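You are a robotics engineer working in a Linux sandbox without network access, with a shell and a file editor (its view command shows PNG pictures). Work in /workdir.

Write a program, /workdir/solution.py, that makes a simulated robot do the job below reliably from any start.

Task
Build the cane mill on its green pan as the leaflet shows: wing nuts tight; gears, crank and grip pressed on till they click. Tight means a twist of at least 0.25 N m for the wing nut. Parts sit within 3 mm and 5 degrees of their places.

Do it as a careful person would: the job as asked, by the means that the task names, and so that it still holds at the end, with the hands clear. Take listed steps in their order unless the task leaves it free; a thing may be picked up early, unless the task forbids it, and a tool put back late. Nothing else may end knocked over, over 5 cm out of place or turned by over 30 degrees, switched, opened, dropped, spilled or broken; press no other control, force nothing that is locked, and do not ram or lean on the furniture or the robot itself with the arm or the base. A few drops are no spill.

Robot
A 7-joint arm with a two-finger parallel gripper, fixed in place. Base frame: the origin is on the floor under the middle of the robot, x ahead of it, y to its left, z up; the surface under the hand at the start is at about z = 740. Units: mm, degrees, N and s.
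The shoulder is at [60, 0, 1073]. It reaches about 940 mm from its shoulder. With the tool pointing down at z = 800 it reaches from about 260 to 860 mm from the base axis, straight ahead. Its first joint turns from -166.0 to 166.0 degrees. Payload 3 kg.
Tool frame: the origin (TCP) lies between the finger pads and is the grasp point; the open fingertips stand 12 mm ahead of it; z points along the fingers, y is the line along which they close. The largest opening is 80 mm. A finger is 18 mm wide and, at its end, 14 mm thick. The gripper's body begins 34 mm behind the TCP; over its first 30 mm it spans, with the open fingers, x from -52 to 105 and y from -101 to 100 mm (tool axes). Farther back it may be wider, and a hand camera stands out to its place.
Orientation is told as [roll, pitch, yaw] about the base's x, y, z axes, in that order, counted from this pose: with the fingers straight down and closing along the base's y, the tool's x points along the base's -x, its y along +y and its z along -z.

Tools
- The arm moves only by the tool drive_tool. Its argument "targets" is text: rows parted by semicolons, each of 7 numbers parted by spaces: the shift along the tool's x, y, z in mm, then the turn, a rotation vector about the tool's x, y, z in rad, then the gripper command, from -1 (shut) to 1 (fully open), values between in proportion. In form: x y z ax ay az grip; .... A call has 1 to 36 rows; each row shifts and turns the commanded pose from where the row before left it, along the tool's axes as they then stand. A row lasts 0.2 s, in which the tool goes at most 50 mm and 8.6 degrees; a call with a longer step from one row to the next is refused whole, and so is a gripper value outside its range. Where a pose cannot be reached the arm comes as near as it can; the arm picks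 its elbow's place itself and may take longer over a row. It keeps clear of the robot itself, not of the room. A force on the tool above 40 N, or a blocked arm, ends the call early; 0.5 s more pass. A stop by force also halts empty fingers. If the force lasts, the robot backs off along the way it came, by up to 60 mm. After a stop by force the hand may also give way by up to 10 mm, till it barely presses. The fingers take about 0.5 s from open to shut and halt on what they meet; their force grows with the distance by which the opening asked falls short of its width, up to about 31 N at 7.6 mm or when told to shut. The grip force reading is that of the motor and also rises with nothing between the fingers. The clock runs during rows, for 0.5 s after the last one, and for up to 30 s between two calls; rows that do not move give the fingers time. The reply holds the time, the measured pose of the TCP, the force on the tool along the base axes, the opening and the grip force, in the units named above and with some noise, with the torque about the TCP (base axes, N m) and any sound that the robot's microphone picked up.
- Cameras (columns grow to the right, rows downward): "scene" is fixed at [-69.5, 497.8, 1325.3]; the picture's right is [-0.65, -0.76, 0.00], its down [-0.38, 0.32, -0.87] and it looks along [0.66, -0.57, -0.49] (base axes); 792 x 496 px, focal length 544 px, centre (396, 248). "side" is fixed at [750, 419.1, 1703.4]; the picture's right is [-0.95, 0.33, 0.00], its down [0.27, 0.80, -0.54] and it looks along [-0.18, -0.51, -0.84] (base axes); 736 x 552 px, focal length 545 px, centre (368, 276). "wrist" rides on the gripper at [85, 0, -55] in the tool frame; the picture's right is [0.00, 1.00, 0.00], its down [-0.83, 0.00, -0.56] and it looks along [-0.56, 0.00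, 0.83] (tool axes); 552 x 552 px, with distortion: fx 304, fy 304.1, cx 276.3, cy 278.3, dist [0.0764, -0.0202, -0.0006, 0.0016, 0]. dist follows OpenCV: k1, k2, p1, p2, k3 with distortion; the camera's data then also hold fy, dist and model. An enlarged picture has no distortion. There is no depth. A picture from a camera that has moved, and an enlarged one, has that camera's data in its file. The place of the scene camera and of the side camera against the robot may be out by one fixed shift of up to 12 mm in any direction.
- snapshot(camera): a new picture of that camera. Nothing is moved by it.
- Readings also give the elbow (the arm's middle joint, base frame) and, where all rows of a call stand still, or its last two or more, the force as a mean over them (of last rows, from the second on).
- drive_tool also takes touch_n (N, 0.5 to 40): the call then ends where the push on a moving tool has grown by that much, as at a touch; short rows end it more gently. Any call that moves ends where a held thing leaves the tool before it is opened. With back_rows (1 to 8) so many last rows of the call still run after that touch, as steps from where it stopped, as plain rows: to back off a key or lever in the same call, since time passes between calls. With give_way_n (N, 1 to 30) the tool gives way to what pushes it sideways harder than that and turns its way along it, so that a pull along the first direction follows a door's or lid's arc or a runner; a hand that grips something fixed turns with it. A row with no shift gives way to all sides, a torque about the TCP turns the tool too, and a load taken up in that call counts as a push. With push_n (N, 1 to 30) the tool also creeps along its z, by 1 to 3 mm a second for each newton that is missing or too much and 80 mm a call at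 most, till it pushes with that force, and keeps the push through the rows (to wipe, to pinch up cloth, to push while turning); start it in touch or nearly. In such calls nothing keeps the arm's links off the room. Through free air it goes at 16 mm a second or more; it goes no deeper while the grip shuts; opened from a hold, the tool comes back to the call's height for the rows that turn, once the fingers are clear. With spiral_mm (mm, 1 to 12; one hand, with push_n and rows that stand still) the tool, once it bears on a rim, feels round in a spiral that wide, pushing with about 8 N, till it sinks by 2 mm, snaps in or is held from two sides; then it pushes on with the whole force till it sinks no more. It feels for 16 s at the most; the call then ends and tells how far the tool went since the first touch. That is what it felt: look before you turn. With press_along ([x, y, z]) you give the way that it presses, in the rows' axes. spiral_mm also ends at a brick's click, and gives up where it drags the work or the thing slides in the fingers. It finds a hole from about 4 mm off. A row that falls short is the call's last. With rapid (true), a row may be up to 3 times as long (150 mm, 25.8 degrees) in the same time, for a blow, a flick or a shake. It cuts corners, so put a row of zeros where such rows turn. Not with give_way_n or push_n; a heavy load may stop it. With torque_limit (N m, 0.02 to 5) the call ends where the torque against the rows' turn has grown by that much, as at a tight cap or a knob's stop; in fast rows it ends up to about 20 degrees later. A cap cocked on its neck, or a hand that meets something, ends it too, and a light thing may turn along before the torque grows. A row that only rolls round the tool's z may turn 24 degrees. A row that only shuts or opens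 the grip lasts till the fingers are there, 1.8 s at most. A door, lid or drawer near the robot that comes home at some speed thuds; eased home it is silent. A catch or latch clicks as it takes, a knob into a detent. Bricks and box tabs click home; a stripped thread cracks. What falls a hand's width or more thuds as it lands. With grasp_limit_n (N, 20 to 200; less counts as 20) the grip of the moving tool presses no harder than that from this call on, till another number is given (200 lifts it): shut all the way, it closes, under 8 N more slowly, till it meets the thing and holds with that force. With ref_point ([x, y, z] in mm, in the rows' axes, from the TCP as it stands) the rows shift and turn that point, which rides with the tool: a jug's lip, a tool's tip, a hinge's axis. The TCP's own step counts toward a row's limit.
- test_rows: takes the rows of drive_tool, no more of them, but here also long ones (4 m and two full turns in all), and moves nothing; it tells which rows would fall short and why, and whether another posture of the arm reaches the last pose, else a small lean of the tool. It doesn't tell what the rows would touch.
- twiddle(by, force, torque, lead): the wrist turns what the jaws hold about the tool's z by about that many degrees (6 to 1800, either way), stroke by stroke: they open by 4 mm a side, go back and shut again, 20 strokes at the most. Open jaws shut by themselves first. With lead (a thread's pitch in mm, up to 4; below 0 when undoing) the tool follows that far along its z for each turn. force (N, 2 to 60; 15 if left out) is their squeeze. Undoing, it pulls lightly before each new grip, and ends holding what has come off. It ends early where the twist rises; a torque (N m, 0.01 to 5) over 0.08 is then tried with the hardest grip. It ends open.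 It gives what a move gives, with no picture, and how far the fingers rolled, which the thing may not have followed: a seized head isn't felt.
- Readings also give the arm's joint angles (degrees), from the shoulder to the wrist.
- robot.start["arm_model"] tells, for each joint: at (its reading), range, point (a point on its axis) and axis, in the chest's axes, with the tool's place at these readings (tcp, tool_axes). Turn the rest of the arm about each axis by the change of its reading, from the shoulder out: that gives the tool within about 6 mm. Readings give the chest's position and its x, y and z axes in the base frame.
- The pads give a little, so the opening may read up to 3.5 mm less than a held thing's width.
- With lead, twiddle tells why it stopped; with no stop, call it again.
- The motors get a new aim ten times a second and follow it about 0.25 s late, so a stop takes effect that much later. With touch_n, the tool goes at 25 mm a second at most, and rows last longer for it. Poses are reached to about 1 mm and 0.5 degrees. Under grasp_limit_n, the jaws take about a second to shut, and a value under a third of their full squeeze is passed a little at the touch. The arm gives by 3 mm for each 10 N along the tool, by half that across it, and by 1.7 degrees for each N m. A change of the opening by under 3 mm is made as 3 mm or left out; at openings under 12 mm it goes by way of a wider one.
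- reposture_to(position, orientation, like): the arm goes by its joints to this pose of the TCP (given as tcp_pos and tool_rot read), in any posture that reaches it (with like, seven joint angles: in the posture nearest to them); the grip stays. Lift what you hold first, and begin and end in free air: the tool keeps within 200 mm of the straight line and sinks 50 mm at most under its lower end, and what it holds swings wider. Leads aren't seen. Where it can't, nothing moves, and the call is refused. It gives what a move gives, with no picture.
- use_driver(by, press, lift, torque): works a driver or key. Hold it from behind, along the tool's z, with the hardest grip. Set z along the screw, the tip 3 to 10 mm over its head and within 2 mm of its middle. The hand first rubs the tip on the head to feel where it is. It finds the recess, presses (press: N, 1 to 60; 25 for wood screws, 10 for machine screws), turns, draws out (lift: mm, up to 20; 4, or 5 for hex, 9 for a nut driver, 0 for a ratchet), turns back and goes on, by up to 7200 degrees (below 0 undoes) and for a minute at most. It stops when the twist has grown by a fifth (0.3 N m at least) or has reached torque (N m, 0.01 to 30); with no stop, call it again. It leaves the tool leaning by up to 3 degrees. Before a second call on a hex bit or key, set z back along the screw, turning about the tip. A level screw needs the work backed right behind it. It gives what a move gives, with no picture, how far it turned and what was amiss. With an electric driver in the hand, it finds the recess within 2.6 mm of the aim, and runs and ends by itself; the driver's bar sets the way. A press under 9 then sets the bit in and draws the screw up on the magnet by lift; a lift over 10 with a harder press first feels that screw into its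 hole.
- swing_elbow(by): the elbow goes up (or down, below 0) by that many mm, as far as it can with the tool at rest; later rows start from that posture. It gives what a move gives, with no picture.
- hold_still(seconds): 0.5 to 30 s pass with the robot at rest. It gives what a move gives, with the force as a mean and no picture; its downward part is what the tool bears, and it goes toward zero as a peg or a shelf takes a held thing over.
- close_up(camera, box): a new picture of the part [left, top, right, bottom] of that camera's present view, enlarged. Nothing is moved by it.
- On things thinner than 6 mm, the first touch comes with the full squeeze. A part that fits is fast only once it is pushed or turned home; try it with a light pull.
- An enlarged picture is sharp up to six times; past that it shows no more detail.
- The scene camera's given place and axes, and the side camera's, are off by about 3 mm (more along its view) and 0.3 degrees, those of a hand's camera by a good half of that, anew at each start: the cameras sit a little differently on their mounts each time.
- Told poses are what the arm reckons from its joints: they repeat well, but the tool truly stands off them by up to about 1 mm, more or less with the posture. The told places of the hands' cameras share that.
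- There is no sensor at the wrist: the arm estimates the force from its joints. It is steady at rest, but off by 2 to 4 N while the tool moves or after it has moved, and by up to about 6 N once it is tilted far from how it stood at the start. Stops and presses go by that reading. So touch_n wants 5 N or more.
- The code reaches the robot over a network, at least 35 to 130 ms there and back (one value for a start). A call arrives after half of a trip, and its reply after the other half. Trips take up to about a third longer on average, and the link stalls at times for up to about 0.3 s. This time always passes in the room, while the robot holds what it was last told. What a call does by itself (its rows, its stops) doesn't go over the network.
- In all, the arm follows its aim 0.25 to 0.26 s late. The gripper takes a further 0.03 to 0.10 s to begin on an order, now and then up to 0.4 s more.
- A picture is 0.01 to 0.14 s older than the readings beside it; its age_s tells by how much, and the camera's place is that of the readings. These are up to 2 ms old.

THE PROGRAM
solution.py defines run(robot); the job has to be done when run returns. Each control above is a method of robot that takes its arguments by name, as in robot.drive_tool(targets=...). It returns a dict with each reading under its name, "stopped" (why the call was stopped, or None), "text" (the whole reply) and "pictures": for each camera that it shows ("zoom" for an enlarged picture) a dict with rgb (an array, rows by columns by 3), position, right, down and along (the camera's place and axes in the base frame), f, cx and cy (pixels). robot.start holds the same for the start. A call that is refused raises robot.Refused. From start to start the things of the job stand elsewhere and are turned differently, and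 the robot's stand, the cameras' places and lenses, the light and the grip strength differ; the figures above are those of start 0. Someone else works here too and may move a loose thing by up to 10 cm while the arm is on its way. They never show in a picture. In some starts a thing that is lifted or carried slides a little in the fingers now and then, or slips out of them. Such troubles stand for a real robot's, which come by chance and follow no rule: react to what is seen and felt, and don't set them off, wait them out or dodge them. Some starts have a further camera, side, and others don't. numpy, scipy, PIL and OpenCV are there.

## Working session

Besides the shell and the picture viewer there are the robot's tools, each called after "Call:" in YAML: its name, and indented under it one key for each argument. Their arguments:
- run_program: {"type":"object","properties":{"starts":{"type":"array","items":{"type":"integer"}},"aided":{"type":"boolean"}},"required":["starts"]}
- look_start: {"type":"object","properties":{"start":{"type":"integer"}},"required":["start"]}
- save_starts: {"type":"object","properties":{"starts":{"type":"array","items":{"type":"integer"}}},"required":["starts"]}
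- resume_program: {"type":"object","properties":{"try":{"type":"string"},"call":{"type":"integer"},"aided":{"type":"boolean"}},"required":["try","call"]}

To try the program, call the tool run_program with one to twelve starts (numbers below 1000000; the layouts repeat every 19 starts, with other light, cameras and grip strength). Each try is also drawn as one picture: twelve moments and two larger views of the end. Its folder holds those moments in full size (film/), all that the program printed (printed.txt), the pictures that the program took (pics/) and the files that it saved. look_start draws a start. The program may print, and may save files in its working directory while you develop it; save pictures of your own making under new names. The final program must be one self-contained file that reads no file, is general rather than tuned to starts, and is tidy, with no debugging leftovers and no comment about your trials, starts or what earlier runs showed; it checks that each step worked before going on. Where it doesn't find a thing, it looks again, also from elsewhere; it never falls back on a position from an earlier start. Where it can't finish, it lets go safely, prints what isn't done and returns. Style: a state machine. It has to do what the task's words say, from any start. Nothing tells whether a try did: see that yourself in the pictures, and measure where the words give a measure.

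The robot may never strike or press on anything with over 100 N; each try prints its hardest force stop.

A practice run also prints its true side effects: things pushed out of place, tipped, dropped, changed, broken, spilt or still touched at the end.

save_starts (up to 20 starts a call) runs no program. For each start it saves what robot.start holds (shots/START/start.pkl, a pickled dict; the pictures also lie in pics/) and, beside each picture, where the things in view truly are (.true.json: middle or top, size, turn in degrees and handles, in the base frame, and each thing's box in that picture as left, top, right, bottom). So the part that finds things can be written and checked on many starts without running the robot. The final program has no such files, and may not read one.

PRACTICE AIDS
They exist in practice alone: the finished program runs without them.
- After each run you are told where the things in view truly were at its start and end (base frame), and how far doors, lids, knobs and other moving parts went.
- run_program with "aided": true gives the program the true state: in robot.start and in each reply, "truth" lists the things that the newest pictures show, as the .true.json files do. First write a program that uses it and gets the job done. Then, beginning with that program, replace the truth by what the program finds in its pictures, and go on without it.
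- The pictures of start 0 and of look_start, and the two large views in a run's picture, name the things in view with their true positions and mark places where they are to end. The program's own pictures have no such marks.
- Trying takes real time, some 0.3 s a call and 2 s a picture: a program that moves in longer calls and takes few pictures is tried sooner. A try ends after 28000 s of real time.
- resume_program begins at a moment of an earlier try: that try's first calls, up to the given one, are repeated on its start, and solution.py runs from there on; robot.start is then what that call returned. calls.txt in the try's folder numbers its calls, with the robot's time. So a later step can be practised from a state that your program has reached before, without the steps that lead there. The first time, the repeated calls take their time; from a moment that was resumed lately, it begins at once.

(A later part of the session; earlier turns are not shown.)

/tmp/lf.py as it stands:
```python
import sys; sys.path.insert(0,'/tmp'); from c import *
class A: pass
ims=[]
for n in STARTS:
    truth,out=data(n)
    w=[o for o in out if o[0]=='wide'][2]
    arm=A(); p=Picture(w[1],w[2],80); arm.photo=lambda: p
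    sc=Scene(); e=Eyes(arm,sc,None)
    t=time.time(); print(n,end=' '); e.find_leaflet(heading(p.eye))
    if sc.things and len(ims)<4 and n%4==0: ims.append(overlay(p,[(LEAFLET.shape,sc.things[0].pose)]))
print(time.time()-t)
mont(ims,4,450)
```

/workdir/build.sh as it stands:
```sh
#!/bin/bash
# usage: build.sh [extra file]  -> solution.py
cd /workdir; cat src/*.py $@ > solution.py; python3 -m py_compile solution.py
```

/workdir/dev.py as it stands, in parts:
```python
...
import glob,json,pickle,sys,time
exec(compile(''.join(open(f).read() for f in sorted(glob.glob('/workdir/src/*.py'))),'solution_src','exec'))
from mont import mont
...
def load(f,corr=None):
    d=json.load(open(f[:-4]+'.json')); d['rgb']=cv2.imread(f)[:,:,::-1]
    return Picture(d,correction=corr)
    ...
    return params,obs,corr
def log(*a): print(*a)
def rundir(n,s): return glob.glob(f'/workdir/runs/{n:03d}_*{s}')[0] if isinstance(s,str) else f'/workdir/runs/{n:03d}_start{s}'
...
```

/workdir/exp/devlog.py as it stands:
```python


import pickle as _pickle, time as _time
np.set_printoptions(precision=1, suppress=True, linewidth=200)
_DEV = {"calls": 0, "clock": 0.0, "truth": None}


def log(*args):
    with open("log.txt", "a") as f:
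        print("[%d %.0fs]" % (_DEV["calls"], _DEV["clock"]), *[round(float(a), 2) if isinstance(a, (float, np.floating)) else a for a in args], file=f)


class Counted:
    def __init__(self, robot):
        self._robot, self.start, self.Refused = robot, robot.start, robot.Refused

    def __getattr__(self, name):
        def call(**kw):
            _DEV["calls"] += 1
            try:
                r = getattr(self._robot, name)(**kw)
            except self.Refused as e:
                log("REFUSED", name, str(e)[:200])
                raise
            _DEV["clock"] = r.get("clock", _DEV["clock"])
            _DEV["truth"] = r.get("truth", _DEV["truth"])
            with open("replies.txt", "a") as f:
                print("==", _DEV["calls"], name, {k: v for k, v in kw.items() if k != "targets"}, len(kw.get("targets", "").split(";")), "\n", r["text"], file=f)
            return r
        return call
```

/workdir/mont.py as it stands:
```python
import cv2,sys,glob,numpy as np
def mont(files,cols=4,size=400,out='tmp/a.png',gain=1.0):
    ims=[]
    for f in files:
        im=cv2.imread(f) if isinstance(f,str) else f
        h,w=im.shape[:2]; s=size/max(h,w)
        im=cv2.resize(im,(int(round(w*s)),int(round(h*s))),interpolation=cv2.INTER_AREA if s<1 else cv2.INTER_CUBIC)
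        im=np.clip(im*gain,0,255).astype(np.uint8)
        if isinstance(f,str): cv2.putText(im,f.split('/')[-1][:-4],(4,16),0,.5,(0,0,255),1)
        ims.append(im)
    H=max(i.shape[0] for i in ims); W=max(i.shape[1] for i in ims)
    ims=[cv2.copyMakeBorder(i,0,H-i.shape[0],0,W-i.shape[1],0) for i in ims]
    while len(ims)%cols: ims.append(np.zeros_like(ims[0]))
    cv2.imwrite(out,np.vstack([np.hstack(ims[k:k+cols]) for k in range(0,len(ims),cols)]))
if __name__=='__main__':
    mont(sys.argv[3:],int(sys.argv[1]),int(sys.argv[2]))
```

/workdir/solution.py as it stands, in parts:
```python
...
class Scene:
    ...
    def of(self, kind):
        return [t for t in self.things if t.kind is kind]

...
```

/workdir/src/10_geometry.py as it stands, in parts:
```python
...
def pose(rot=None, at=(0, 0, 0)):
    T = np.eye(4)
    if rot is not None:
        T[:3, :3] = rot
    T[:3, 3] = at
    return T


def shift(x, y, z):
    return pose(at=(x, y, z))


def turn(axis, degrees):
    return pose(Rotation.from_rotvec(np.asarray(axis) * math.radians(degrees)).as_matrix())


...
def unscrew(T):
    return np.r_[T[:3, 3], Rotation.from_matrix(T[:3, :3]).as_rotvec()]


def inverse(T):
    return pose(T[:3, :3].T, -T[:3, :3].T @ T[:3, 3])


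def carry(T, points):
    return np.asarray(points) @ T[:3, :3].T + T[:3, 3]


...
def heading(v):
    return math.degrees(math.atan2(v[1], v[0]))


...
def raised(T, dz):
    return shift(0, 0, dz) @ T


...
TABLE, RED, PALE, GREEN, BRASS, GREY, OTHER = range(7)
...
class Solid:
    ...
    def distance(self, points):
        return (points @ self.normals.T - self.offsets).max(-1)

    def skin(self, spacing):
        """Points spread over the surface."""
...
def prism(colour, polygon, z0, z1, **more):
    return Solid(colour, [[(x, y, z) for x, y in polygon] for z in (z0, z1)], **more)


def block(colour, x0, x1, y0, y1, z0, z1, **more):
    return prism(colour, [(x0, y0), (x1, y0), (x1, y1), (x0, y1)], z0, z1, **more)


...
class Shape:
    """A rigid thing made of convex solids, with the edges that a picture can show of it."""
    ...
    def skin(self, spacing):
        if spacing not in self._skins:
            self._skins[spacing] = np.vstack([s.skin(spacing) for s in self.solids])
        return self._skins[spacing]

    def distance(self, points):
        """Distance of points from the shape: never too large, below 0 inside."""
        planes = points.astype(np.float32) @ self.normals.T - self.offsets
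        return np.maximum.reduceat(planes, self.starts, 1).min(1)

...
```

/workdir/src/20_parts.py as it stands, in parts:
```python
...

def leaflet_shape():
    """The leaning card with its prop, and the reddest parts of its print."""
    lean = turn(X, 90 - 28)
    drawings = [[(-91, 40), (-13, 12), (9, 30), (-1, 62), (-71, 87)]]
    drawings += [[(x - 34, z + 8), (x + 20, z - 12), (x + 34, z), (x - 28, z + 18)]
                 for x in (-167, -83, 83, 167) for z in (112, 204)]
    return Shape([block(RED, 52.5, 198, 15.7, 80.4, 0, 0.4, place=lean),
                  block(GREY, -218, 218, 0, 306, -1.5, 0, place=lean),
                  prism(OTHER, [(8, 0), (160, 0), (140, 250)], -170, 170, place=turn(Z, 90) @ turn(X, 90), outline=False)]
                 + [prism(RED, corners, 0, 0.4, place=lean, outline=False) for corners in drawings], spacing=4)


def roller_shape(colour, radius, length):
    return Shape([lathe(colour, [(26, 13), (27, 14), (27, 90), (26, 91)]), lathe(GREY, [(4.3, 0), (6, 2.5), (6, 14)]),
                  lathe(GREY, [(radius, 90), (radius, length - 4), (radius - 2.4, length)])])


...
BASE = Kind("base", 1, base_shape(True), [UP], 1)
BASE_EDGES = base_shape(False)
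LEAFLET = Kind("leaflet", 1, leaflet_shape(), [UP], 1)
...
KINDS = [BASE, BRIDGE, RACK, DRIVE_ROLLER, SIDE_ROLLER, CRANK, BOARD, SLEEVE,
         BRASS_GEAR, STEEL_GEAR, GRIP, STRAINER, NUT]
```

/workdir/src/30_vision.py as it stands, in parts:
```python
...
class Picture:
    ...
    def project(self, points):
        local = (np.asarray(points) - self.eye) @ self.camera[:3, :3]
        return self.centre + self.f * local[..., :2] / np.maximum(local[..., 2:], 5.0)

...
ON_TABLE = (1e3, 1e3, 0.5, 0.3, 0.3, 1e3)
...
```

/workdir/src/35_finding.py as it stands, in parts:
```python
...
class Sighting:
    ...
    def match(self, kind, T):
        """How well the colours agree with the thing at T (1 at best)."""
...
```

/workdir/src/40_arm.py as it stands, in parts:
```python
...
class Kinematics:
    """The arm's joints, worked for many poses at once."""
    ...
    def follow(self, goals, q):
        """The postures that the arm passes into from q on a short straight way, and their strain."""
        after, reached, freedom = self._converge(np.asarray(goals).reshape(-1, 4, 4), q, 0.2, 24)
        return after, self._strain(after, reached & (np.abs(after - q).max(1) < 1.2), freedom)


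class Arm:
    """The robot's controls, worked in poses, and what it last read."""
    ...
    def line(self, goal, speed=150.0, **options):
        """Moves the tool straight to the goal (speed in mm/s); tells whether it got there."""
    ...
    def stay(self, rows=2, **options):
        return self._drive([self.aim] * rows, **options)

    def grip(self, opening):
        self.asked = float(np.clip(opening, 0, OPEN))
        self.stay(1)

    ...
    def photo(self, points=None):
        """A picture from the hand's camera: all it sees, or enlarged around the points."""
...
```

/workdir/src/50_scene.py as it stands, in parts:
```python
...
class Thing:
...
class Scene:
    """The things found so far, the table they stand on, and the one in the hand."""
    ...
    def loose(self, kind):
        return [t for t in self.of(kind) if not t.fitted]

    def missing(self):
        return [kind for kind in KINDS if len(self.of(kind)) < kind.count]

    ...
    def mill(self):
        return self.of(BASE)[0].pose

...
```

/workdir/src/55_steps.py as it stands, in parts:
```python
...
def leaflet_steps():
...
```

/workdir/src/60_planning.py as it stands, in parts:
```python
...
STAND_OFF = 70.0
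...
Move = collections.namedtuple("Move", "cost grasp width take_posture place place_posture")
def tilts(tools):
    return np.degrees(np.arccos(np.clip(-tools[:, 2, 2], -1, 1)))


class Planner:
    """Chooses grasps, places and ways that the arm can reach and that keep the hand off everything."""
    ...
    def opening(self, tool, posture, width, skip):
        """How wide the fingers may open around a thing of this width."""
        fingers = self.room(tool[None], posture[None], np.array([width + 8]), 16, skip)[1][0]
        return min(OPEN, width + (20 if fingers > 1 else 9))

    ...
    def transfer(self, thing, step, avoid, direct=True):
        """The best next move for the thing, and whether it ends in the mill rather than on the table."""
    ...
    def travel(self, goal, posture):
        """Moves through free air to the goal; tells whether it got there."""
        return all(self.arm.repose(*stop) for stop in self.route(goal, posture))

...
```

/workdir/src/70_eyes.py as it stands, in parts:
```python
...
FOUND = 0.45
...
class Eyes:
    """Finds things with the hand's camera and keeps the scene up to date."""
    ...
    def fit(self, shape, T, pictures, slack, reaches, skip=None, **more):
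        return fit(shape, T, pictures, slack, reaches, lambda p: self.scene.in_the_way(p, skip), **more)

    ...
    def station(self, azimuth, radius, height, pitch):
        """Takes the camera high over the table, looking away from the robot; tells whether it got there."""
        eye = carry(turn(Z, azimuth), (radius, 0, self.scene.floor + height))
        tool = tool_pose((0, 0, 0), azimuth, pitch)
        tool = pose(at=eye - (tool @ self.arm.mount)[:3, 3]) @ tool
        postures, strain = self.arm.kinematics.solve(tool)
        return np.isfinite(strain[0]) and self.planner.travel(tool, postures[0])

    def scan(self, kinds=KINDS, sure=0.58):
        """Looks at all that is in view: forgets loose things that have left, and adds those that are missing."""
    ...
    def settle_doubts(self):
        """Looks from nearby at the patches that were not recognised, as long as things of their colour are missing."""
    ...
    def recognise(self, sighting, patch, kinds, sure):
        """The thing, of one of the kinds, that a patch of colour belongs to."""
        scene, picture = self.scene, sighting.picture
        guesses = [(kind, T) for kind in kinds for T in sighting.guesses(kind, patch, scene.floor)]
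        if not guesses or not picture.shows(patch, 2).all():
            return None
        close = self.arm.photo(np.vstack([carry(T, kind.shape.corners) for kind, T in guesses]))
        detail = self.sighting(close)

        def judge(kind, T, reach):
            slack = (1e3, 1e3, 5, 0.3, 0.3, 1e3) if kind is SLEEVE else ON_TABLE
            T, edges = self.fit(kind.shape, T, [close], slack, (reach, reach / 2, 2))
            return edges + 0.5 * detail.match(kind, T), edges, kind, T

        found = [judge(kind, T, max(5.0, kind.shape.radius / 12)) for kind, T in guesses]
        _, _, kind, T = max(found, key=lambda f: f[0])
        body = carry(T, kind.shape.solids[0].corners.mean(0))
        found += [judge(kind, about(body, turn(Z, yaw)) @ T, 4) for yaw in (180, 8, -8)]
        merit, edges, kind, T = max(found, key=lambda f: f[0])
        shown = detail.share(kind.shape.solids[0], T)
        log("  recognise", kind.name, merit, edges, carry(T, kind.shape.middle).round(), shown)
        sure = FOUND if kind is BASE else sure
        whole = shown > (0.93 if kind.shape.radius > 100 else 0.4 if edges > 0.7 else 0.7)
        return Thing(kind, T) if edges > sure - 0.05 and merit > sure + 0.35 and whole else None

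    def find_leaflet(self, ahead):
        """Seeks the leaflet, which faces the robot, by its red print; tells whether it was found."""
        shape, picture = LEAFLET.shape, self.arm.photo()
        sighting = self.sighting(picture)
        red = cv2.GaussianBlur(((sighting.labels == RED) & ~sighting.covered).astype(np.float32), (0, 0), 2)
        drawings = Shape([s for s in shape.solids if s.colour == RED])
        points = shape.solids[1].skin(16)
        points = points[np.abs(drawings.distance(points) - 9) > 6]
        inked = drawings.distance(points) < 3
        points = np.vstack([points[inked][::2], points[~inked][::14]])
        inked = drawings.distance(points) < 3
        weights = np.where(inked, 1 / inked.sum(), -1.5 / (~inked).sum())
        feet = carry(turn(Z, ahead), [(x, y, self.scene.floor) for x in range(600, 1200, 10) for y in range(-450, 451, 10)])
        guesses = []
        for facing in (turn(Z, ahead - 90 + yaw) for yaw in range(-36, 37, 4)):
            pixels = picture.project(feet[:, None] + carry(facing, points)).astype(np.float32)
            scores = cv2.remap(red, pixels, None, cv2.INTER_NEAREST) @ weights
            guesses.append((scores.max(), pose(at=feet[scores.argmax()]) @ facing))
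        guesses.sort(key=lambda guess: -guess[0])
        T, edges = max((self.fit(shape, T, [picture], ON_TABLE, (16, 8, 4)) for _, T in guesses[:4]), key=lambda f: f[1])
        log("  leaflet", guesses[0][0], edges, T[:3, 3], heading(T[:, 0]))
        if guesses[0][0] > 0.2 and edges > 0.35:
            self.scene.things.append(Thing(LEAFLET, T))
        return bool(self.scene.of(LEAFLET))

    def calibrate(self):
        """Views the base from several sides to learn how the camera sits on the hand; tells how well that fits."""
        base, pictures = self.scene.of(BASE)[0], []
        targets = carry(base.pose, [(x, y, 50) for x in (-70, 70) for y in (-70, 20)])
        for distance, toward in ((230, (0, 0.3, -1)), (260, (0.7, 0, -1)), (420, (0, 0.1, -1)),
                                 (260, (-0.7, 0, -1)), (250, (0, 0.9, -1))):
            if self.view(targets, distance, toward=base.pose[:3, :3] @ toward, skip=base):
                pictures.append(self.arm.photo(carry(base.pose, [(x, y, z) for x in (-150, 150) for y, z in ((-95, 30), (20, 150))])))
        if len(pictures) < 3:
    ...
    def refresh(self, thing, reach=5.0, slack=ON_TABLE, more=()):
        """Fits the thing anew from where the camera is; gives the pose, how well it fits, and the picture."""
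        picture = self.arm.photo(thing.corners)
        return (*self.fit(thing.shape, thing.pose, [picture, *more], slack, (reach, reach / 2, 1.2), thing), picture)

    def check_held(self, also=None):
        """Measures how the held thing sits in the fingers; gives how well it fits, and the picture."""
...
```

View /workdir/tmp/a.png

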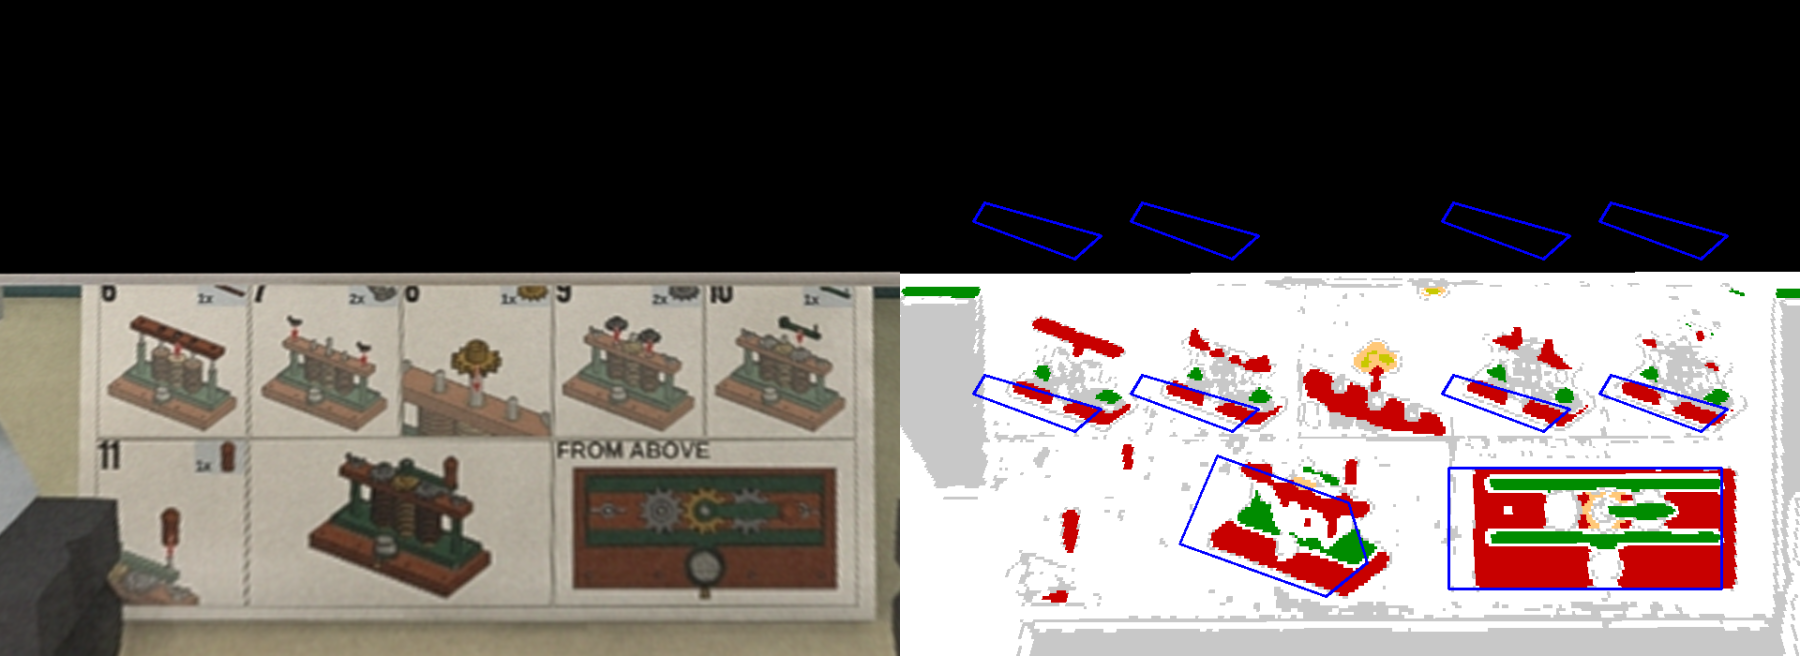

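```bash
cd /workdir && python3 - <<'E'
s=open('src/20_parts.py').read()
a=s.index('def leaflet_shape'); b=s.index('def roller_shape')
s=s[:a]+'''def leaflet_shape():
    """The leaning card with its prop, the boxes ruled on it and its most colourful drawings."""
    lean = turn(X, 90 - 28)
    drawings = [[(-89, 39), (-16, 11), (7, 31), (-3, 69), (-70, 87)]]
    drawings += [[(x - 35, y + 8), (x + 17, y - 11), (x + 34, y), (x + 22, y + 12), (x - 22, y + 22)]
                 for x in (-162, -81, 0, 81, 162) for y in (112, 201)]
    rules = [((-202, y), (202, y)) for y in (8, 97, 186)] + [((x, 97), (x, 270)) for x in (-121.3, -40.5, 40.5, 121.3)]
    return Shape([block(GREY, -210.5, 210.5, 0, 297, -1.5, 0, place=lean),
                  prism(OTHER, [(8, 0), (160, 0), (136, 242)], -170, 170, place=turn(Z, 90) @ turn(X, 90), outline=False),
                  block(RED, 52, 192, 16.5, 81, 0, 0.3, place=lean)]
                 + [prism(RED, corners, 0, 0.3, place=lean, outline=False) for corners in drawings],
                 [carry(lean, [[(*a, 0.4), (*b, 0.4), Z, Z] for a, b in rules])], 4)


'''+s[b:]
open('src/20_parts.py','w').write(s)
s=open('src/70_eyes.py').read()
a=s.index('    def find_leaflet'); b=s.index('    def calibrate')
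s=s[:a]+'''    def find_leaflet(self, ahead):
        """Seeks the leaflet, which faces the robot, by its drawings; tells whether it was found."""
        shape, picture = LEAFLET.shape, self.arm.photo()
        sighting = self.sighting(picture)
        ink = np.isin(sighting.labels, (RED, PALE, GREEN, BRASS)) & ~sighting.covered
        ink = cv2.GaussianBlur(ink.astype(np.float32), (0, 0), 1.5)
        drawings, points = Shape(shape.solids[2:]), shape.solids[0].skin(12)
        away = drawings.distance(points)
        inked, blank = points[away < 2][::4], points[away > 9][::18]
        points = np.vstack([inked, blank])
        weights = np.r_[np.full(len(inked), 1 / len(inked)), np.full(len(blank), -1.5 / len(blank))]
        feet = carry(turn(Z, ahead), [(x, y, self.scene.floor) for x in range(600, 1200, 8) for y in range(-448, 449, 8)])
        guesses = []
        for facing in (turn(Z, ahead - 90 + yaw) for yaw in range(-36, 37, 4)):
            pixels = picture.project(feet[:, None] + carry(facing, points)).astype(np.float32)
            scores = cv2.remap(ink, pixels, None, cv2.INTER_NEAREST) @ weights
            guesses.append((scores.max(), pose(at=feet[scores.argmax()]) @ facing))
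        guesses.sort(key=lambda guess: -guess[0])
        T, edges = max((self.fit(shape, T, [picture], ON_TABLE, (10, 5, 3)) for _, T in guesses[:5]), key=lambda f: f[1])
        log("  leaflet", guesses[0][0], edges, T[:3, 3], heading(T[:, 0]))
        if guesses[0][0] > 0.2 and edges > 0.35:
            self.scene.things.append(Thing(LEAFLET, T))
        return bool(self.scene.of(LEAFLET))

'''+s[b:]
open('src/70_eyes.py','w').write(s)
s=open('/tmp/lf.py').read()
s=s.replace("    t=time.time()","    arm.photo=lambda pts=None: p\n    e.scan([BASE])\n    t=time.time()").replace("sc.things and len","sc.of(LEAFLET) and len").replace("sc.things[0].pose","sc.of(LEAFLET)[0].pose")
open('/tmp/lf.py','w').write(s)
s=open('dev.py').read().replace("def log(*a): print(*a)","def log(*a): print(*[round(float(x),2) if isinstance(x,(float,np.floating)) else x for x in a])")
open('dev.py','w').write(s)
E
python3 /tmp/lf.py | cut -c1-100 | paste - - | sed 's/  */ /g'
```

```text
 recognise base 0.68 0.27 [ 609. -101. 828.] 1.0	 recognise base 0.38 0.11 [ 605. -101. 828.] 1.0
0 leaflet 0.47 0.48 [882.7 -43.17 740.43] -82.55	 recognise base 0.97 0.56 [562. 51. 828.] 1.0
1 leaflet 0.43 0.53 [828.25 -71.69 740.34] -79.33	 recognise base 0.91 0.51 [561. 0. 828.] 1.0
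2 leaflet 0.41 0.53 [800.33 15.49 740.16] -90.3	 recognise base 0.91 0.49 [609. 101. 828.] 1.0
3 leaflet 0.41 0.42 [864.08 35.05 740.39] -91.79	 recognise base 0.73 0.34 [607. 100. 828.] 1.0
 recognise base 0.25 0.08 [603. -20. 828.] 1.0	4 leaflet 0.46 0.11 [640.58 308.84 740.03] -125.88
 recognise base 0.8 0.39 [611. 50. 829.] 1.0	 recognise base 0.46 0.18 [607. 7. 828.] 1.0
6 leaflet 0.46 0.45 [864.41 106.78 740.13] -103.12	 recognise base 0.86 0.46 [561. -1. 828.] 1.0
7 leaflet 0.45 0.49 [827.12 6.31 740.22] -91.02	 recognise base 0.83 0.43 [561. 3. 828.] 1.0
8 leaflet 0.38 0.46 [781.66 -47.32 740.51] -91.08	 recognise base 0.8 0.38 [558. 1. 828.] 1.0
9 leaflet 0.45 0.5 [836. 25.59 740.24] -94.15	 recognise base 0.85 0.44 [661. 1. 828.] 1.0
10 leaflet 0.33 0.41 [908.88 -42.1 740.17] -83.46	 recognise base 0.91 0.5 [712. -48. 828.] 0.91
 recognise base 0.91 0.5 [712. -48. 828.] 0.91	11 leaflet 0.48 0.16 [717.14 26.56 739.89] -90.39
 recognise base 0.75 0.34 [611. -51. 828.] 1.0	 recognise base 0.3 0.08 [ 704. -227. 828.] 0.45
12 leaflet 0.43 0.4 [857.52 20.27 740.2 ] -91.21	 recognise base 0.74 0.36 [558. 97. 828.] 1.0
13 leaflet 0.38 0.46 [816.77 67.24 739.95] -87.75	 recognise base 0.82 0.41 [ 608. -100. 828.] 1.0
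14 leaflet 0.36 0.52 [863.86 -75.39 740.22] -96.46	 recognise base 0.79 0.39 [ 558. -100. 828.] 1.0
15 leaflet 0.52 0.08 [599.11 116.88 740.02] -122.08	 recognise base 0.91 0.51 [465. 467. 828.] 1.0
16 leaflet 0.37 0.11 [127.94 762.07 739.95] -65.94	 recognise base 0.88 0.47 [558. 2. 828.] 1.0
17 leaflet 0.36 0.48 [815.54 -78.09 739.76] -79.99	 recognise base 0.9 0.49 [ 559. -198. 828.] 1.0
18 leaflet 0.33 0.16 [597.76 232.74 739.85] -73.75	1.0064189434051514
```

```bash
cd /workdir && python3 - <<'E'
s=open('src/70_eyes.py').read()
s=s.replace("        sure = FOUND if kind is BASE else sure\n","        sure = 0.3 if kind is BASE else sure\n")
s=s.replace("0.93 if kind.shape.radius > 100","0.9 if kind.shape.radius > 100")
s+='''
    def check_mill(self, picture):
        """Corrects the mill's place by a picture that shows some of it."""
        scene, base = self.scene, self.scene.of(BASE)[0]
        T, edges = self.fit(BASE_EDGES, base.pose, [picture], (1.5, 1.5, 0.5, 0.05, 0.05, 0.3), (3, 1.5, 1), base)
        log("  mill", edges, unscrew(inverse(base.pose) @ T)[[0, 1, 2, 5]] * (1, 1, 1, 57.3))
        return T if edges > FOUND else base.pose
'''
open('src/70_eyes.py','w').write(s)
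E
cat > src/80_build.py <<'E'


# ---------------------------------------------------------------- the job

HOVER = 14.0


class Build:
    """The job as a state machine: each state is a method that returns the next one."""

    def __init__(self, robot):
        self.arm, self.scene = Arm(robot), Scene()
        self.planner = Planner(self.arm, self.scene)
        self.eyes = Eyes(self.arm, self.scene, self.planner)
        self.todo, self.avoid = leaflet_steps(), []
        self.thing = self.move = self.place = self.in_mill = None

    @property
    def step(self):
        return self.todo[0]

    def run(self, state=None):
        state = state or self.find_mill
        while state:
            log("STATE", state.__name__, self.step.kind.name if self.todo else "")
            checkpoint(self, state)
            state = state()

    # ---- getting to know the table

    def find_mill(self):
        for azimuth in (0, -44, 44, -88, 88, -22, 22, -66, 66):
            if self.eyes.station(azimuth, 380, 470, 12):
                self.eyes.scan([BASE])
            if self.scene.of(BASE):
                return self.survey
        return self.give_up

    def survey(self):
        eyes, ahead = self.eyes, heading(self.scene.mill[:, 1])
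        for azimuth in (0, -20, 20):
            if eyes.station(ahead + azimuth, 380, 450, -15) and eyes.find_leaflet(ahead):
                break
        for azimuth in (-44, -22, 0, 22, 44):
            if eyes.station(ahead + azimuth, 380, 470, 12):
                eyes.scan()
        eyes.settle_doubts()
        log("missing", [k.name for k in self.scene.missing()])
        if eyes.calibrate() < FOUND:
            return self.give_up
        log("calibrated", unscrew(self.arm.correction) * (1, 1, 1, 573, 573, 573), self.scene.mill[:3, 3])
        return self.choose

    # ---- taking a part

    def choose(self):
        if not self.todo:
            return None
        step = self.step
        step.tries += 1
        if step.tries > 5:
            return self.give_up
        options = [(*self.planner.transfer(thing, step, self.avoid), thing) for thing in self.scene.loose(step.kind)]
        options = [option for option in options if option[0]]
        if not options:
            return self.give_up
        self.move, self.in_mill, self.thing = min(options, key=lambda option: option[0].cost)
        log("  move", self.move.cost, self.in_mill, "grasp at", self.move.grasp[:3, 3], "w", self.move.width, "tilts", tilts(np.array([self.thing.pose, self.move.place]) @ self.move.grasp))
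        return self.approach

    def approach(self):
        arm, thing, move = self.arm, self.thing, self.move
        take = thing.pose @ move.grasp
        start = take @ shift(0, 0, -STAND_OFF)
        arm.grip(self.planner.opening(take, move.take_posture, move.width, thing))
        if not self.planner.travel(start, arm.kinematics.follow(start, move.take_posture[None])[0][0]):
            self.avoid.append(move.grasp)
            return self.choose
        T, edges, _ = self.eyes.refresh(thing)
        log("  refresh", edges, carry(T, thing.shape.middle) - thing.middle)
        if edges < FOUND:
            return self.give_up
        thing.pose = T
        return self.grasp

    def grasp(self):
        arm, thing, move = self.arm, self.thing, self.move
        take = thing.pose @ move.grasp
        arm.line(take @ shift(0, 0, -30), 100)
        there = arm.line(take, 25, touch_n=10)
        log("  at grasp", there, arm.stopped, unscrew(inverse(take) @ arm.tool)[:3], arm.force)
        arm.grip(0)
        log("  width", arm.opening, move.width, arm.reply["grip_force"], arm.force)
        self.scene.held, self.scene.in_hand = thing, inverse(arm.tool) @ thing.pose
        arm.line(raised(arm.aim, 35), 80)
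        before = self.scene.in_hand
        edges, _ = self.eyes.check_held()
        log("  lifted", arm.opening, edges, unscrew(self.scene.in_hand @ inverse(before)) * (1, 1, 1, 57.3, 57.3, 57.3), arm.force)
        return self.carry

    # ---- fitting it

    def holding(self, place):
        """The tool pose that brings the held part to a place."""
        return place @ inverse(self.scene.in_hand)

    def carry(self):
        arm, move = self.arm, self.move
        self.place = move.place
        above = self.holding(raised(self.place, (self.step.entry if self.in_mill else 0) + HOVER + 10))
        if self.in_mill:
            above = pose(at=self.scene.mill[:3, 0] * self.step.aside) @ above
        ok = self.planner.travel(above, arm.kinematics.follow(above, move.place_posture[None])[0][0])
        log("  carried", ok, arm.opening, arm.force)
        return self.align if self.in_mill else self.set_down

    def set_down(self):
        arm = self.arm
        edges, _ = self.eyes.check_held()
        arm.line(self.holding(raised(self.place, 8)), 80)
        arm.line(self.holding(raised(self.place, -3)), 15, touch_n=6)
        log("  set down", edges, arm.stopped, (arm.tool @ self.scene.in_hand)[2, 3] - self.place[2, 3], arm.force)
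        self.let_go()
        return self.choose

    def let_go(self):
        arm, thing = self.arm, self.thing
        arm.grip(self.move.width + 10)
        thing.pose, self.scene.held = self.place, None
        arm.line(arm.aim @ shift(0, 0, -45), 100)

    def align(self):
        arm, step = self.arm, self.step
        before = self.scene.in_hand
        edges, picture = self.eyes.check_held(carry(self.place, self.thing.shape.corners))
        log("  held", edges, unscrew(self.scene.in_hand @ inverse(before)) * (1, 1, 1, 57.3, 57.3, 57.3))
        self.eyes.check_mill(picture)
        arm.line(self.holding(raised(self.place, step.entry + 5)), 60)
        arm.stay(2)
        log("  hover", arm.force, unscrew(inverse(arm.aim) @ arm.tool)[:3])
        return self.insert

    def height(self):
        """How far the held part is above its place."""
        return carry(self.arm.tool @ self.scene.in_hand, self.thing.shape.middle)[2] - carry(self.place, self.thing.shape.middle)[2]

    def insert(self):
        arm, step = self.arm, self.step
        arm.line(self.holding(raised(self.place, step.drop or -4)), 20, touch_n=10)
        log("  inserted", arm.stopped, self.height(), arm.force, arm.torque)
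        self.eyes.arm.photo(self.thing.corners)
        return {None: self.release, "thread": self.thread, "press": self.press}[step.fastening]

    def thread(self):
        return None

    def press(self):
        return None

    def release(self):
        self.let_go()
        return self.check

    def check(self):
        thing = self.thing
        T, edges, _ = self.eyes.refresh(thing, 4, (4, 4, 4, 3, 3, 6))
        log("  check", edges, unscrew(inverse(self.place) @ T) * (1, 1, 1, 57.3, 57.3, 57.3))
        thing.fitted = True
        self.todo.pop(0)
        self.avoid = []
        return self.choose

    def give_up(self):
        print("Not done:", ", ".join(step.kind.name for step in self.todo))
        return None
E
cat >> exp/devlog.py <<'E'


def checkpoint(b, state):
    import os
    os.makedirs("states", exist_ok=True)
    ix = {id(t): i for i, t in enumerate(b.scene.things)}
    skip = ("arm", "scene", "planner", "eyes", "todo", "thing", "move")
    d = dict(state=state.__name__, things=[(t.kind.name, {k: v for k, v in vars(t).items() if k not in ("kind", "shape")}) for t in b.scene.things],
             scene={k: v for k, v in vars(b.scene).items() if k not in ("things", "held")}, held=ix.get(id(b.scene.held)),
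             thing=ix.get(id(b.thing)), todo=len(b.todo), tries=b.todo[0].tries if b.todo else 0, move=tuple(b.move) if b.move else None,
             build={k: v for k, v in vars(b).items() if k not in skip}, tint=b.eyes.tint, calls=_DEV["calls"],
             arm={k: v for k, v in vars(b.arm).items() if k not in ("robot", "kinematics", "lens", "reply")},
             reply={k: v for k, v in b.arm.reply.items() if k != "pictures"},
             lens={**b.arm.lens, "rgb": np.zeros((b.arm.lens["rgb"].shape[0], 1, 3), np.uint8)}, kin=vars(b.arm.kinematics))
    _pickle.dump(d, open("states/%04d_%s.pkl" % (_DEV["calls"], state.__name__), "wb"))


def restore(robot, d):
    kinds = {k.name: k for k in KINDS + [LEAFLET]}
    arm = Arm.__new__(Arm); vars(arm).update(d["arm"]); arm.robot, arm.lens, arm.reply = robot, d["lens"], d["reply"]
    arm.kinematics = Kinematics.__new__(Kinematics); vars(arm.kinematics).update(d["kin"])
    real = globals()["Arm"]; globals()["Arm"] = lambda robot: arm
    b = Build(robot); globals()["Arm"] = real
    for name, v in d["things"]:
        t = Thing(kinds[name], v["pose"]); vars(t).update(v); b.scene.things.append(t)
    vars(b.scene).update(d["scene"]); vars(b).update(d["build"]); b.eyes.tint = d["tint"]
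    b.scene.held = None if d["held"] is None else b.scene.things[d["held"]]
    b.thing = None if d["thing"] is None else b.scene.things[d["thing"]]
    b.todo = b.todo[len(b.todo) - d["todo"]:]; b.move = Move(*d["move"]) if d["move"] else None
    if b.todo: b.todo[0].tries = d["tries"]
    _DEV["calls"] = d["calls"]
    return b, getattr(b, d["state"])
E
cat > exp/full.py <<'E'


def run(robot):
    Build(Counted(robot)).run()
E
cat > resume.sh <<'E'
#!/bin/bash
# usage: resume.sh states/file.pkl [extra.py]: builds a solution that goes on from that state
cd /workdir
python3 - "$1" > /tmp/resume_tail.py <<'P'
import sys,base64,zlib
print("\n\n_STATE=%r\ndef run(robot):\n    import zlib,base64\n    b,s=restore(Counted(robot),_pickle.loads(zlib.decompress(base64.b64decode(_STATE))))\n    (globals().get('experiment') or Build.run)(b,s)"%base64.b64encode(zlib.compress(open(sys.argv[1],'rb').read())))
P
./build.sh exp/devlog.py $2 /tmp/resume_tail.py
E
chmod +x resume.sh
cat > /tmp/plan.py <<'E'
import sys; sys.path.insert(0,'/tmp'); from c import *
class R: pass
for n in map(int,sys.argv[1:]):
    robot=R(); robot.start=pickle.load(open(f'shots/{n}/start.pkl','rb'))
    things,table,floor,corr=pickle.load(open(f'runs/011_start{n}/scene.pkl','rb'))
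    arm=Arm(robot); sc=Scene(); sc.table=table; sc.floor=floor; pl=Planner(arm,sc)
    KIND['leaflet']=LEAFLET
    sc.things=[Thing(KIND[k],T) for k,T in things]
    for step in leaflet_steps():
        for k in range(4):
            t=time.time()
            op=[(*pl.transfer(th,step,[]),th) for th in sc.loose(step.kind)]; op=[o for o in op if o[0]]
            if not op: print(n,step.kind.name,'NO MOVE',len(sc.loose(step.kind))); break
            m,inm,th=min(op,key=lambda o:o[0].cost)
            print(n,step.kind.name,'%.1f'%m.cost,inm,m.grasp[:3,3].round(),m.width,tilts(np.array([th.pose,m.place])@m.grasp).round(),'%.1fs'%(time.time()-t))
            th.pose=m.place
            if inm: th.fitted=True; break
E
python3 /tmp/plan.py 0 16
```

```text
0 strainer 0.3 True [ 0.  0. 28.] 42 [7. 8.] 0.4s
0 drive roller 0.0 True [  0.   0. 143.] 16 [0. 0.] 0.8s
0 side roller 0.0 True [  0.   0. 129.] 12 [0. 0.] 1.0s
0 side roller 0.1 True [ -0.  -0. 129.] 12 [8. 8.] 0.2s
0 sleeve 1.3 True [ 0.  0. 95.] 22 [0. 0.] 2.1s
0 sleeve 1.3 True [ 0.  0. 95.] 22 [0. 0.] 1.0s
0 bridge 3.9 True [21.  0. 18.] 46 [15. 15.] 6.1s
0 wing nut 1.1 True [ 0.  0. 14.] 20 [0. 0.] 0.2s
0 wing nut 1.1 True [ 0.  0. 14.] 20 [0. 0.] 0.1s
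0 brass gear 0.8 True [ 0.  0. 28.] 26 [0. 0.] 0.5s
0 steel gear 0.0 True [ 0.  0. 23.] 26 [0. 0.] 0.8s
0 steel gear 0.9 True [-0.  0. 25.] 26 [8. 8.] 0.2s
0 crank 10.4 False [ 0.  3. 22.] 30 [8. 8.] 0.7s
0 crank 7.0 True [ 0.  2. 27.] 30 [45. 45.] 0.1s
0 grip 5.9 True [-2.  0. 16.] 26 [35. 53.] 0.4s
16 strainer 0.2 True [ 0.  0. 28.] 42 [0. 0.] 0.3s
16 drive roller 0.5 True [ -0.  -1. 143.] 16 [15. 15.] 0.2s
16 side roller 0.0 True [  0.   0. 129.] 12 [0. 0.] 0.5s
16 side roller 0.0 True [  0.   0. 129.] 12 [0. 0.] 0.2s
16 sleeve 1.3 True [ 0.  0. 95.] 22 [0. 0.] 2.1s
16 sleeve 1.4 True [-0. -0. 95.] 22 [7. 8.] 1.0s
16 bridge 5.3 True [-34.   0.  18.] 46 [0. 0.] 0.2s
16 wing nut 2.6 True [ 0.  0. 16.] 20 [0. 0.] 0.1s
16 wing nut 3.1 True [ 0.  0. 16.] 20 [0. 0.] 0.1s
16 brass gear 0.8 True [ 0.  0. 28.] 26 [0. 0.] 0.3s
16 steel gear 0.0 True [ 0.  0. 23.] 26 [0. 0.] 0.6s
16 steel gear 0.0 True [ 0.  0. 23.] 26 [0. 0.] 0.3s
16 crank NO MOVE 1
16 grip 6.2 True [-2.  0. 16.] 26 [35. 53.] 0.2s
```

```bash
cd /workdir && ./build.sh exp/devlog.py exp/full.py && echo ok
```

```text
ok
```

Call:
run_program:
  starts: [0]
  aided: true

```text
start 0: the program ran to its end; ended at 59 s after 72 calls; force stops 0; side effects: none; picture: runs/012_start0/film.png
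truly, at the start (base frame, mm): side roller middle [791.0, 204.0, 810.0], turned -142.0 degrees; side roller middle [760.0, -29.0, 810.0], turned -33.0 degrees; drive roller middle [717.0, 63.0, 822.0], turned 119.0 degrees; spacer sleeve middle [606.0, 293.0, 796.0], turned -78.0 degrees; spacer sleeve middle [622.0, 215.0, 796.0], turned -78.0 degrees; mill bridge middle [701.0, -474.0, 750.0], turned -97.0 degrees; juice strainer middle [443.0, 120.0, 756.0], turned -113.0 degrees; wing nut middle [404.0, 269.0, 751.0], turned -48.0 degrees; wing nut middle [464.0, -109.0, 751.0], turned -134.0 degrees; brass gear middle [420.0, -386.0, 754.0], turned -168.0 degrees; steel gear middle [412.0, -490.0, 752.0], turned 95.0 degrees; steel gear middle [558.0, -641.0, 752.0], turned -70.0 degrees; mill crank middle [480.0, -239.0, 752.0], turned 108.0 degrees; crank grip middle [596.0, -458.0, 754.0], turned -101.0 degrees; peg board middle [614.0, 254.0, 754.0], turned -78.0 degrees
truly, at the end (base frame, mm): side roller middle [791.0, 204.0, 810.0], turned -142.0 degrees; side roller middle [760.0, -29.0, 810.0], turned -33.0 degrees; drive roller middle [717.0, 63.0, 822.0], turned 119.0 degrees; spacer sleeve middle [606.0, 293.0, 796.0], turned -78.0 degrees; spacer sleeve middle [622.0, 215.0, 796.0], turned -78.0 degrees; mill bridge middle [701.0, -474.0, 750.0], turned -97.0 degrees; juice strainer middle [443.0, 120.0, 756.0], turned -113.0 degrees; wing nut middle [404.0, 269.0, 751.0], turned -48.0 degrees; wing nut middle [464.0, -109.0, 751.0], turned -134.0 degrees; brass gear middle [420.0, -386.0, 754.0], turned -168.0 degrees; steel gear middle [412.0, -490.0, 752.0], turned 95.0 degrees; steel gear middle [558.0, -641.0, 752.0], turned -70.0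 degrees; mill crank middle [480.0, -239.0, 752.0], turned 108.0 degrees; crank grip middle [596.0, -458.0, 754.0], turned -101.0 degrees; peg board middle [614.0, 254.0, 754.0], turned -78.0 degrees; roller rack middle [695.0, 230.0, 749.0], turned -90.0 degrees
Not done: strainer, drive roller, side roller, side roller, sleeve, sleeve, bridge, wing nut, wing nut, brass gear, steel gear, steel gear, crank, grip
```

```bash
cd /workdir && grep -v recognise runs/012_start0/log.txt; tail -5 runs/012_start0/calls.txt; ls runs/012_start0/pics | tail -2; python3 mont.py 2 500 $(ls runs/012_start0/pics/*zoom.png | tail -2)
```

```text
[0 0s] STATE find_mill strainer
[3 2s] STATE survey strainer
[5 4s]   leaflet 0.38 0.4 [884.2 -45.4 739.9] -82.63
[48 33s]   doubt 2 [603.9 251.5 755. ]
[52 36s]   doubt 1 [ 687.4 -353.   755. ]
[57 40s]   doubt 5 [ 545.1 -621.6  755. ]
[60 43s] missing []
[72 59s] calibrated [-0.8 -1.6  1.7  0.   1.4 -0. ] [ 630.9 -100.6  740. ]
[72 59s] STATE choose strainer
[72 59s] STATE give_up strainer
68 53.2 s close_up
69 56.8 s reposture_to
70 56.9 s close_up
71 59.3 s reposture_to
72 59.4 s close_up
081_zoom.json
081_zoom.png
```

View /workdir/tmp/a.png

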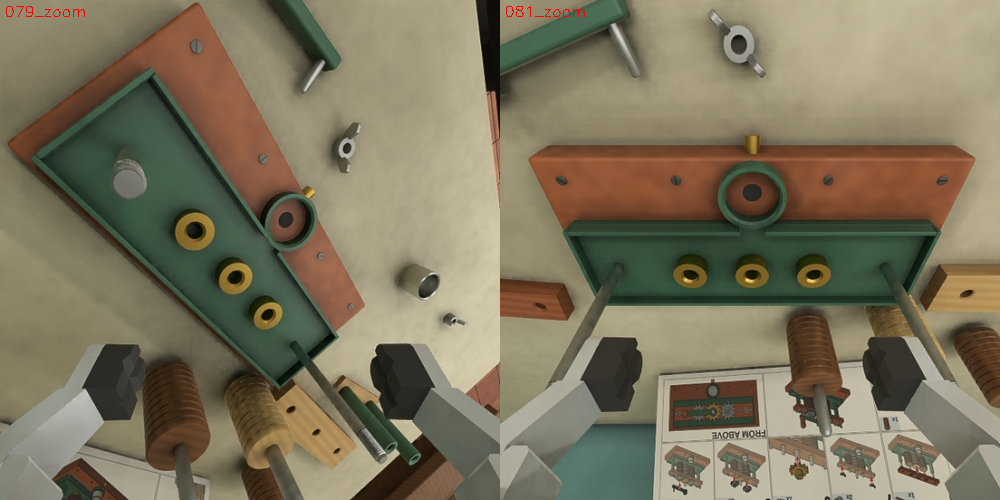

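```bash
cd /workdir && python3 - <<'E'
s=open('dev.py').read()
s=s.replace("sorted(glob.glob('/workdir/src/*.py')))","sorted(glob.glob('/workdir/src/*.py'))+['/workdir/exp/devlog.py'])")
s+='''
class _R:
    start=None; Refused=Exception
def state(run,call=None,name=''):
    fs=sorted(glob.glob(run+'/states/%s*%s*.pkl'%('%04d'%call if call is not None else '',name)))
    return restore(_R(),pickle.load(open(fs[-1],'rb')))[0]
'''
open('dev.py','w').write(s)
E
cat > /tmp/s.py <<'E'
import sys; sys.path.insert(0,'/workdir')
from dev import *
b=state('runs/012_start0',72)
for t in b.scene.things: print(t.kind.name,t.middle,t.pose[:3,2])
E
python3 /tmp/s.py; grep strainer runs/012_start0/log.txt | grep recog
```

```text
base [ 608.55 -100.59  827.98] [0. 0. 1.]
leaflet [963.55 -35.04 870.67] [-0.  0.  1.]
crank [ 480.39 -240.32  752.59] [0.95 0.31 0.  ]
grip [ 597.36 -460.04  754.19] [0.2  0.98 0.03]
brass gear [ 421.7  -387.35  754.06] [ 0. -0.  1.]
steel gear [ 413.2  -492.14  752.56] [0. 0. 1.]
wing nut [ 464.9  -108.86  751.26] [-0.  0.  1.]
drive roller [719.39  63.89 822.57] [-0. -0.  1.]
sleeve [606.42 294.33 796.38] [0. 0. 1.]
sleeve [623.81 216.51 794.95] [0. 0. 1.]
side roller [763.14 -29.3  810.07] [-0.  0.  1.]
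wing nut [404.06 269.92 751.26] [ 0. -0.  1.]
side roller [794.67 204.22 810.08] [-0. -0.  1.]
strainer [443.26 120.2  756.09] [ 0. -0. -1.]
roller rack [694.47 229.88 749.86] [-0. -0.  1.]
peg board [612.84 254.87 753.82] [-0. -0.  1.]
bridge [ 700.71 -473.79  750.35] [0. 0. 1.]
steel gear [ 558.37 -639.97  752.56] [0. 0. 1.]
[43 29s]   recognise strainer 1.22 0.78 [443. 120. 756.] 1.0
```

```bash
cd /workdir && python3 - <<'E'
s=open('src/70_eyes.py').read()
s=s.replace("return edges + 0.5 * detail.match(kind, T), edges, kind, T","return edges + 0.5 * detail.match(kind, T) - 0.08 * (T[2, 2] < -0.5), edges, kind, T")
open('src/70_eyes.py','w').write(s)
E
./build.sh exp/devlog.py exp/full.py && echo ok
```

```text
ok
```

Call:
run_program:
  starts: [0]
  aided: true

```text
start 0: the program ran to its end; ended at 263 s after 225 calls; force stops 0; side effects: trapiche nut0 is still touched; picture: runs/013_start0/film.png
truly, at the start (base frame, mm): side roller middle [791.0, 204.0, 810.0], turned -142.0 degrees; side roller middle [760.0, -29.0, 810.0], turned -33.0 degrees; drive roller middle [717.0, 63.0, 822.0], turned 119.0 degrees; spacer sleeve middle [606.0, 293.0, 796.0], turned -78.0 degrees; spacer sleeve middle [622.0, 215.0, 796.0], turned -78.0 degrees; mill bridge middle [701.0, -474.0, 750.0], turned -97.0 degrees; juice strainer middle [443.0, 120.0, 756.0], turned -113.0 degrees; wing nut middle [404.0, 269.0, 751.0], turned -48.0 degrees; wing nut middle [464.0, -109.0, 751.0], turned -134.0 degrees; brass gear middle [420.0, -386.0, 754.0], turned -168.0 degrees; steel gear middle [412.0, -490.0, 752.0], turned 95.0 degrees; steel gear middle [558.0, -641.0, 752.0], turned -70.0 degrees; mill crank middle [480.0, -239.0, 752.0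], turned 108.0 degrees; crank grip middle [596.0, -458.0, 754.0], turned -101.0 degrees; peg board middle [614.0, 254.0, 754.0], turned -78.0 degrees
truly, at the end (base frame, mm): side roller middle [632.0, -156.0, 852.0], turned -22.0 degrees; side roller middle [632.0, -44.0, 852.0], turned -48.0 degrees; drive roller middle [632.0, -99.0, 865.0], turned 58.0 degrees; spacer sleeve middle [632.0, 25.0, 828.0], turned -169.0 degrees; spacer sleeve middle [632.0, -225.0, 828.0], turned -151.0 degrees; mill bridge middle [632.0, -100.0, 886.0], turned 90.0 degrees; juice strainer middle [560.0, -100.0, 786.0], turned -152.0 degrees; wing nut middle [632.0, 25.0, 916.0], turned 90.0 degrees; wing nut middle [464.0, -109.0, 751.0], turned -134.0 degrees; brass gear middle [420.0, -386.0, 754.0], turned -168.0 degrees; steel gear middle [412.0, -490.0, 752.0], turned 95.0 degrees; steel gear middle [558.0, -641.0, 752.0], turned -70.0 degrees; mill crank middle [480.0, -239.0, 752.0], turned 108.0 degrees; crank grip middle [596.0, -458.0, 754.0], turned -101.0 degrees; roller rack middle [695.0, 230.0, 749.0], turned -90.0 degrees; peg board middle [614.0, 254.0, 754.0], turned -78.0 degrees
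```

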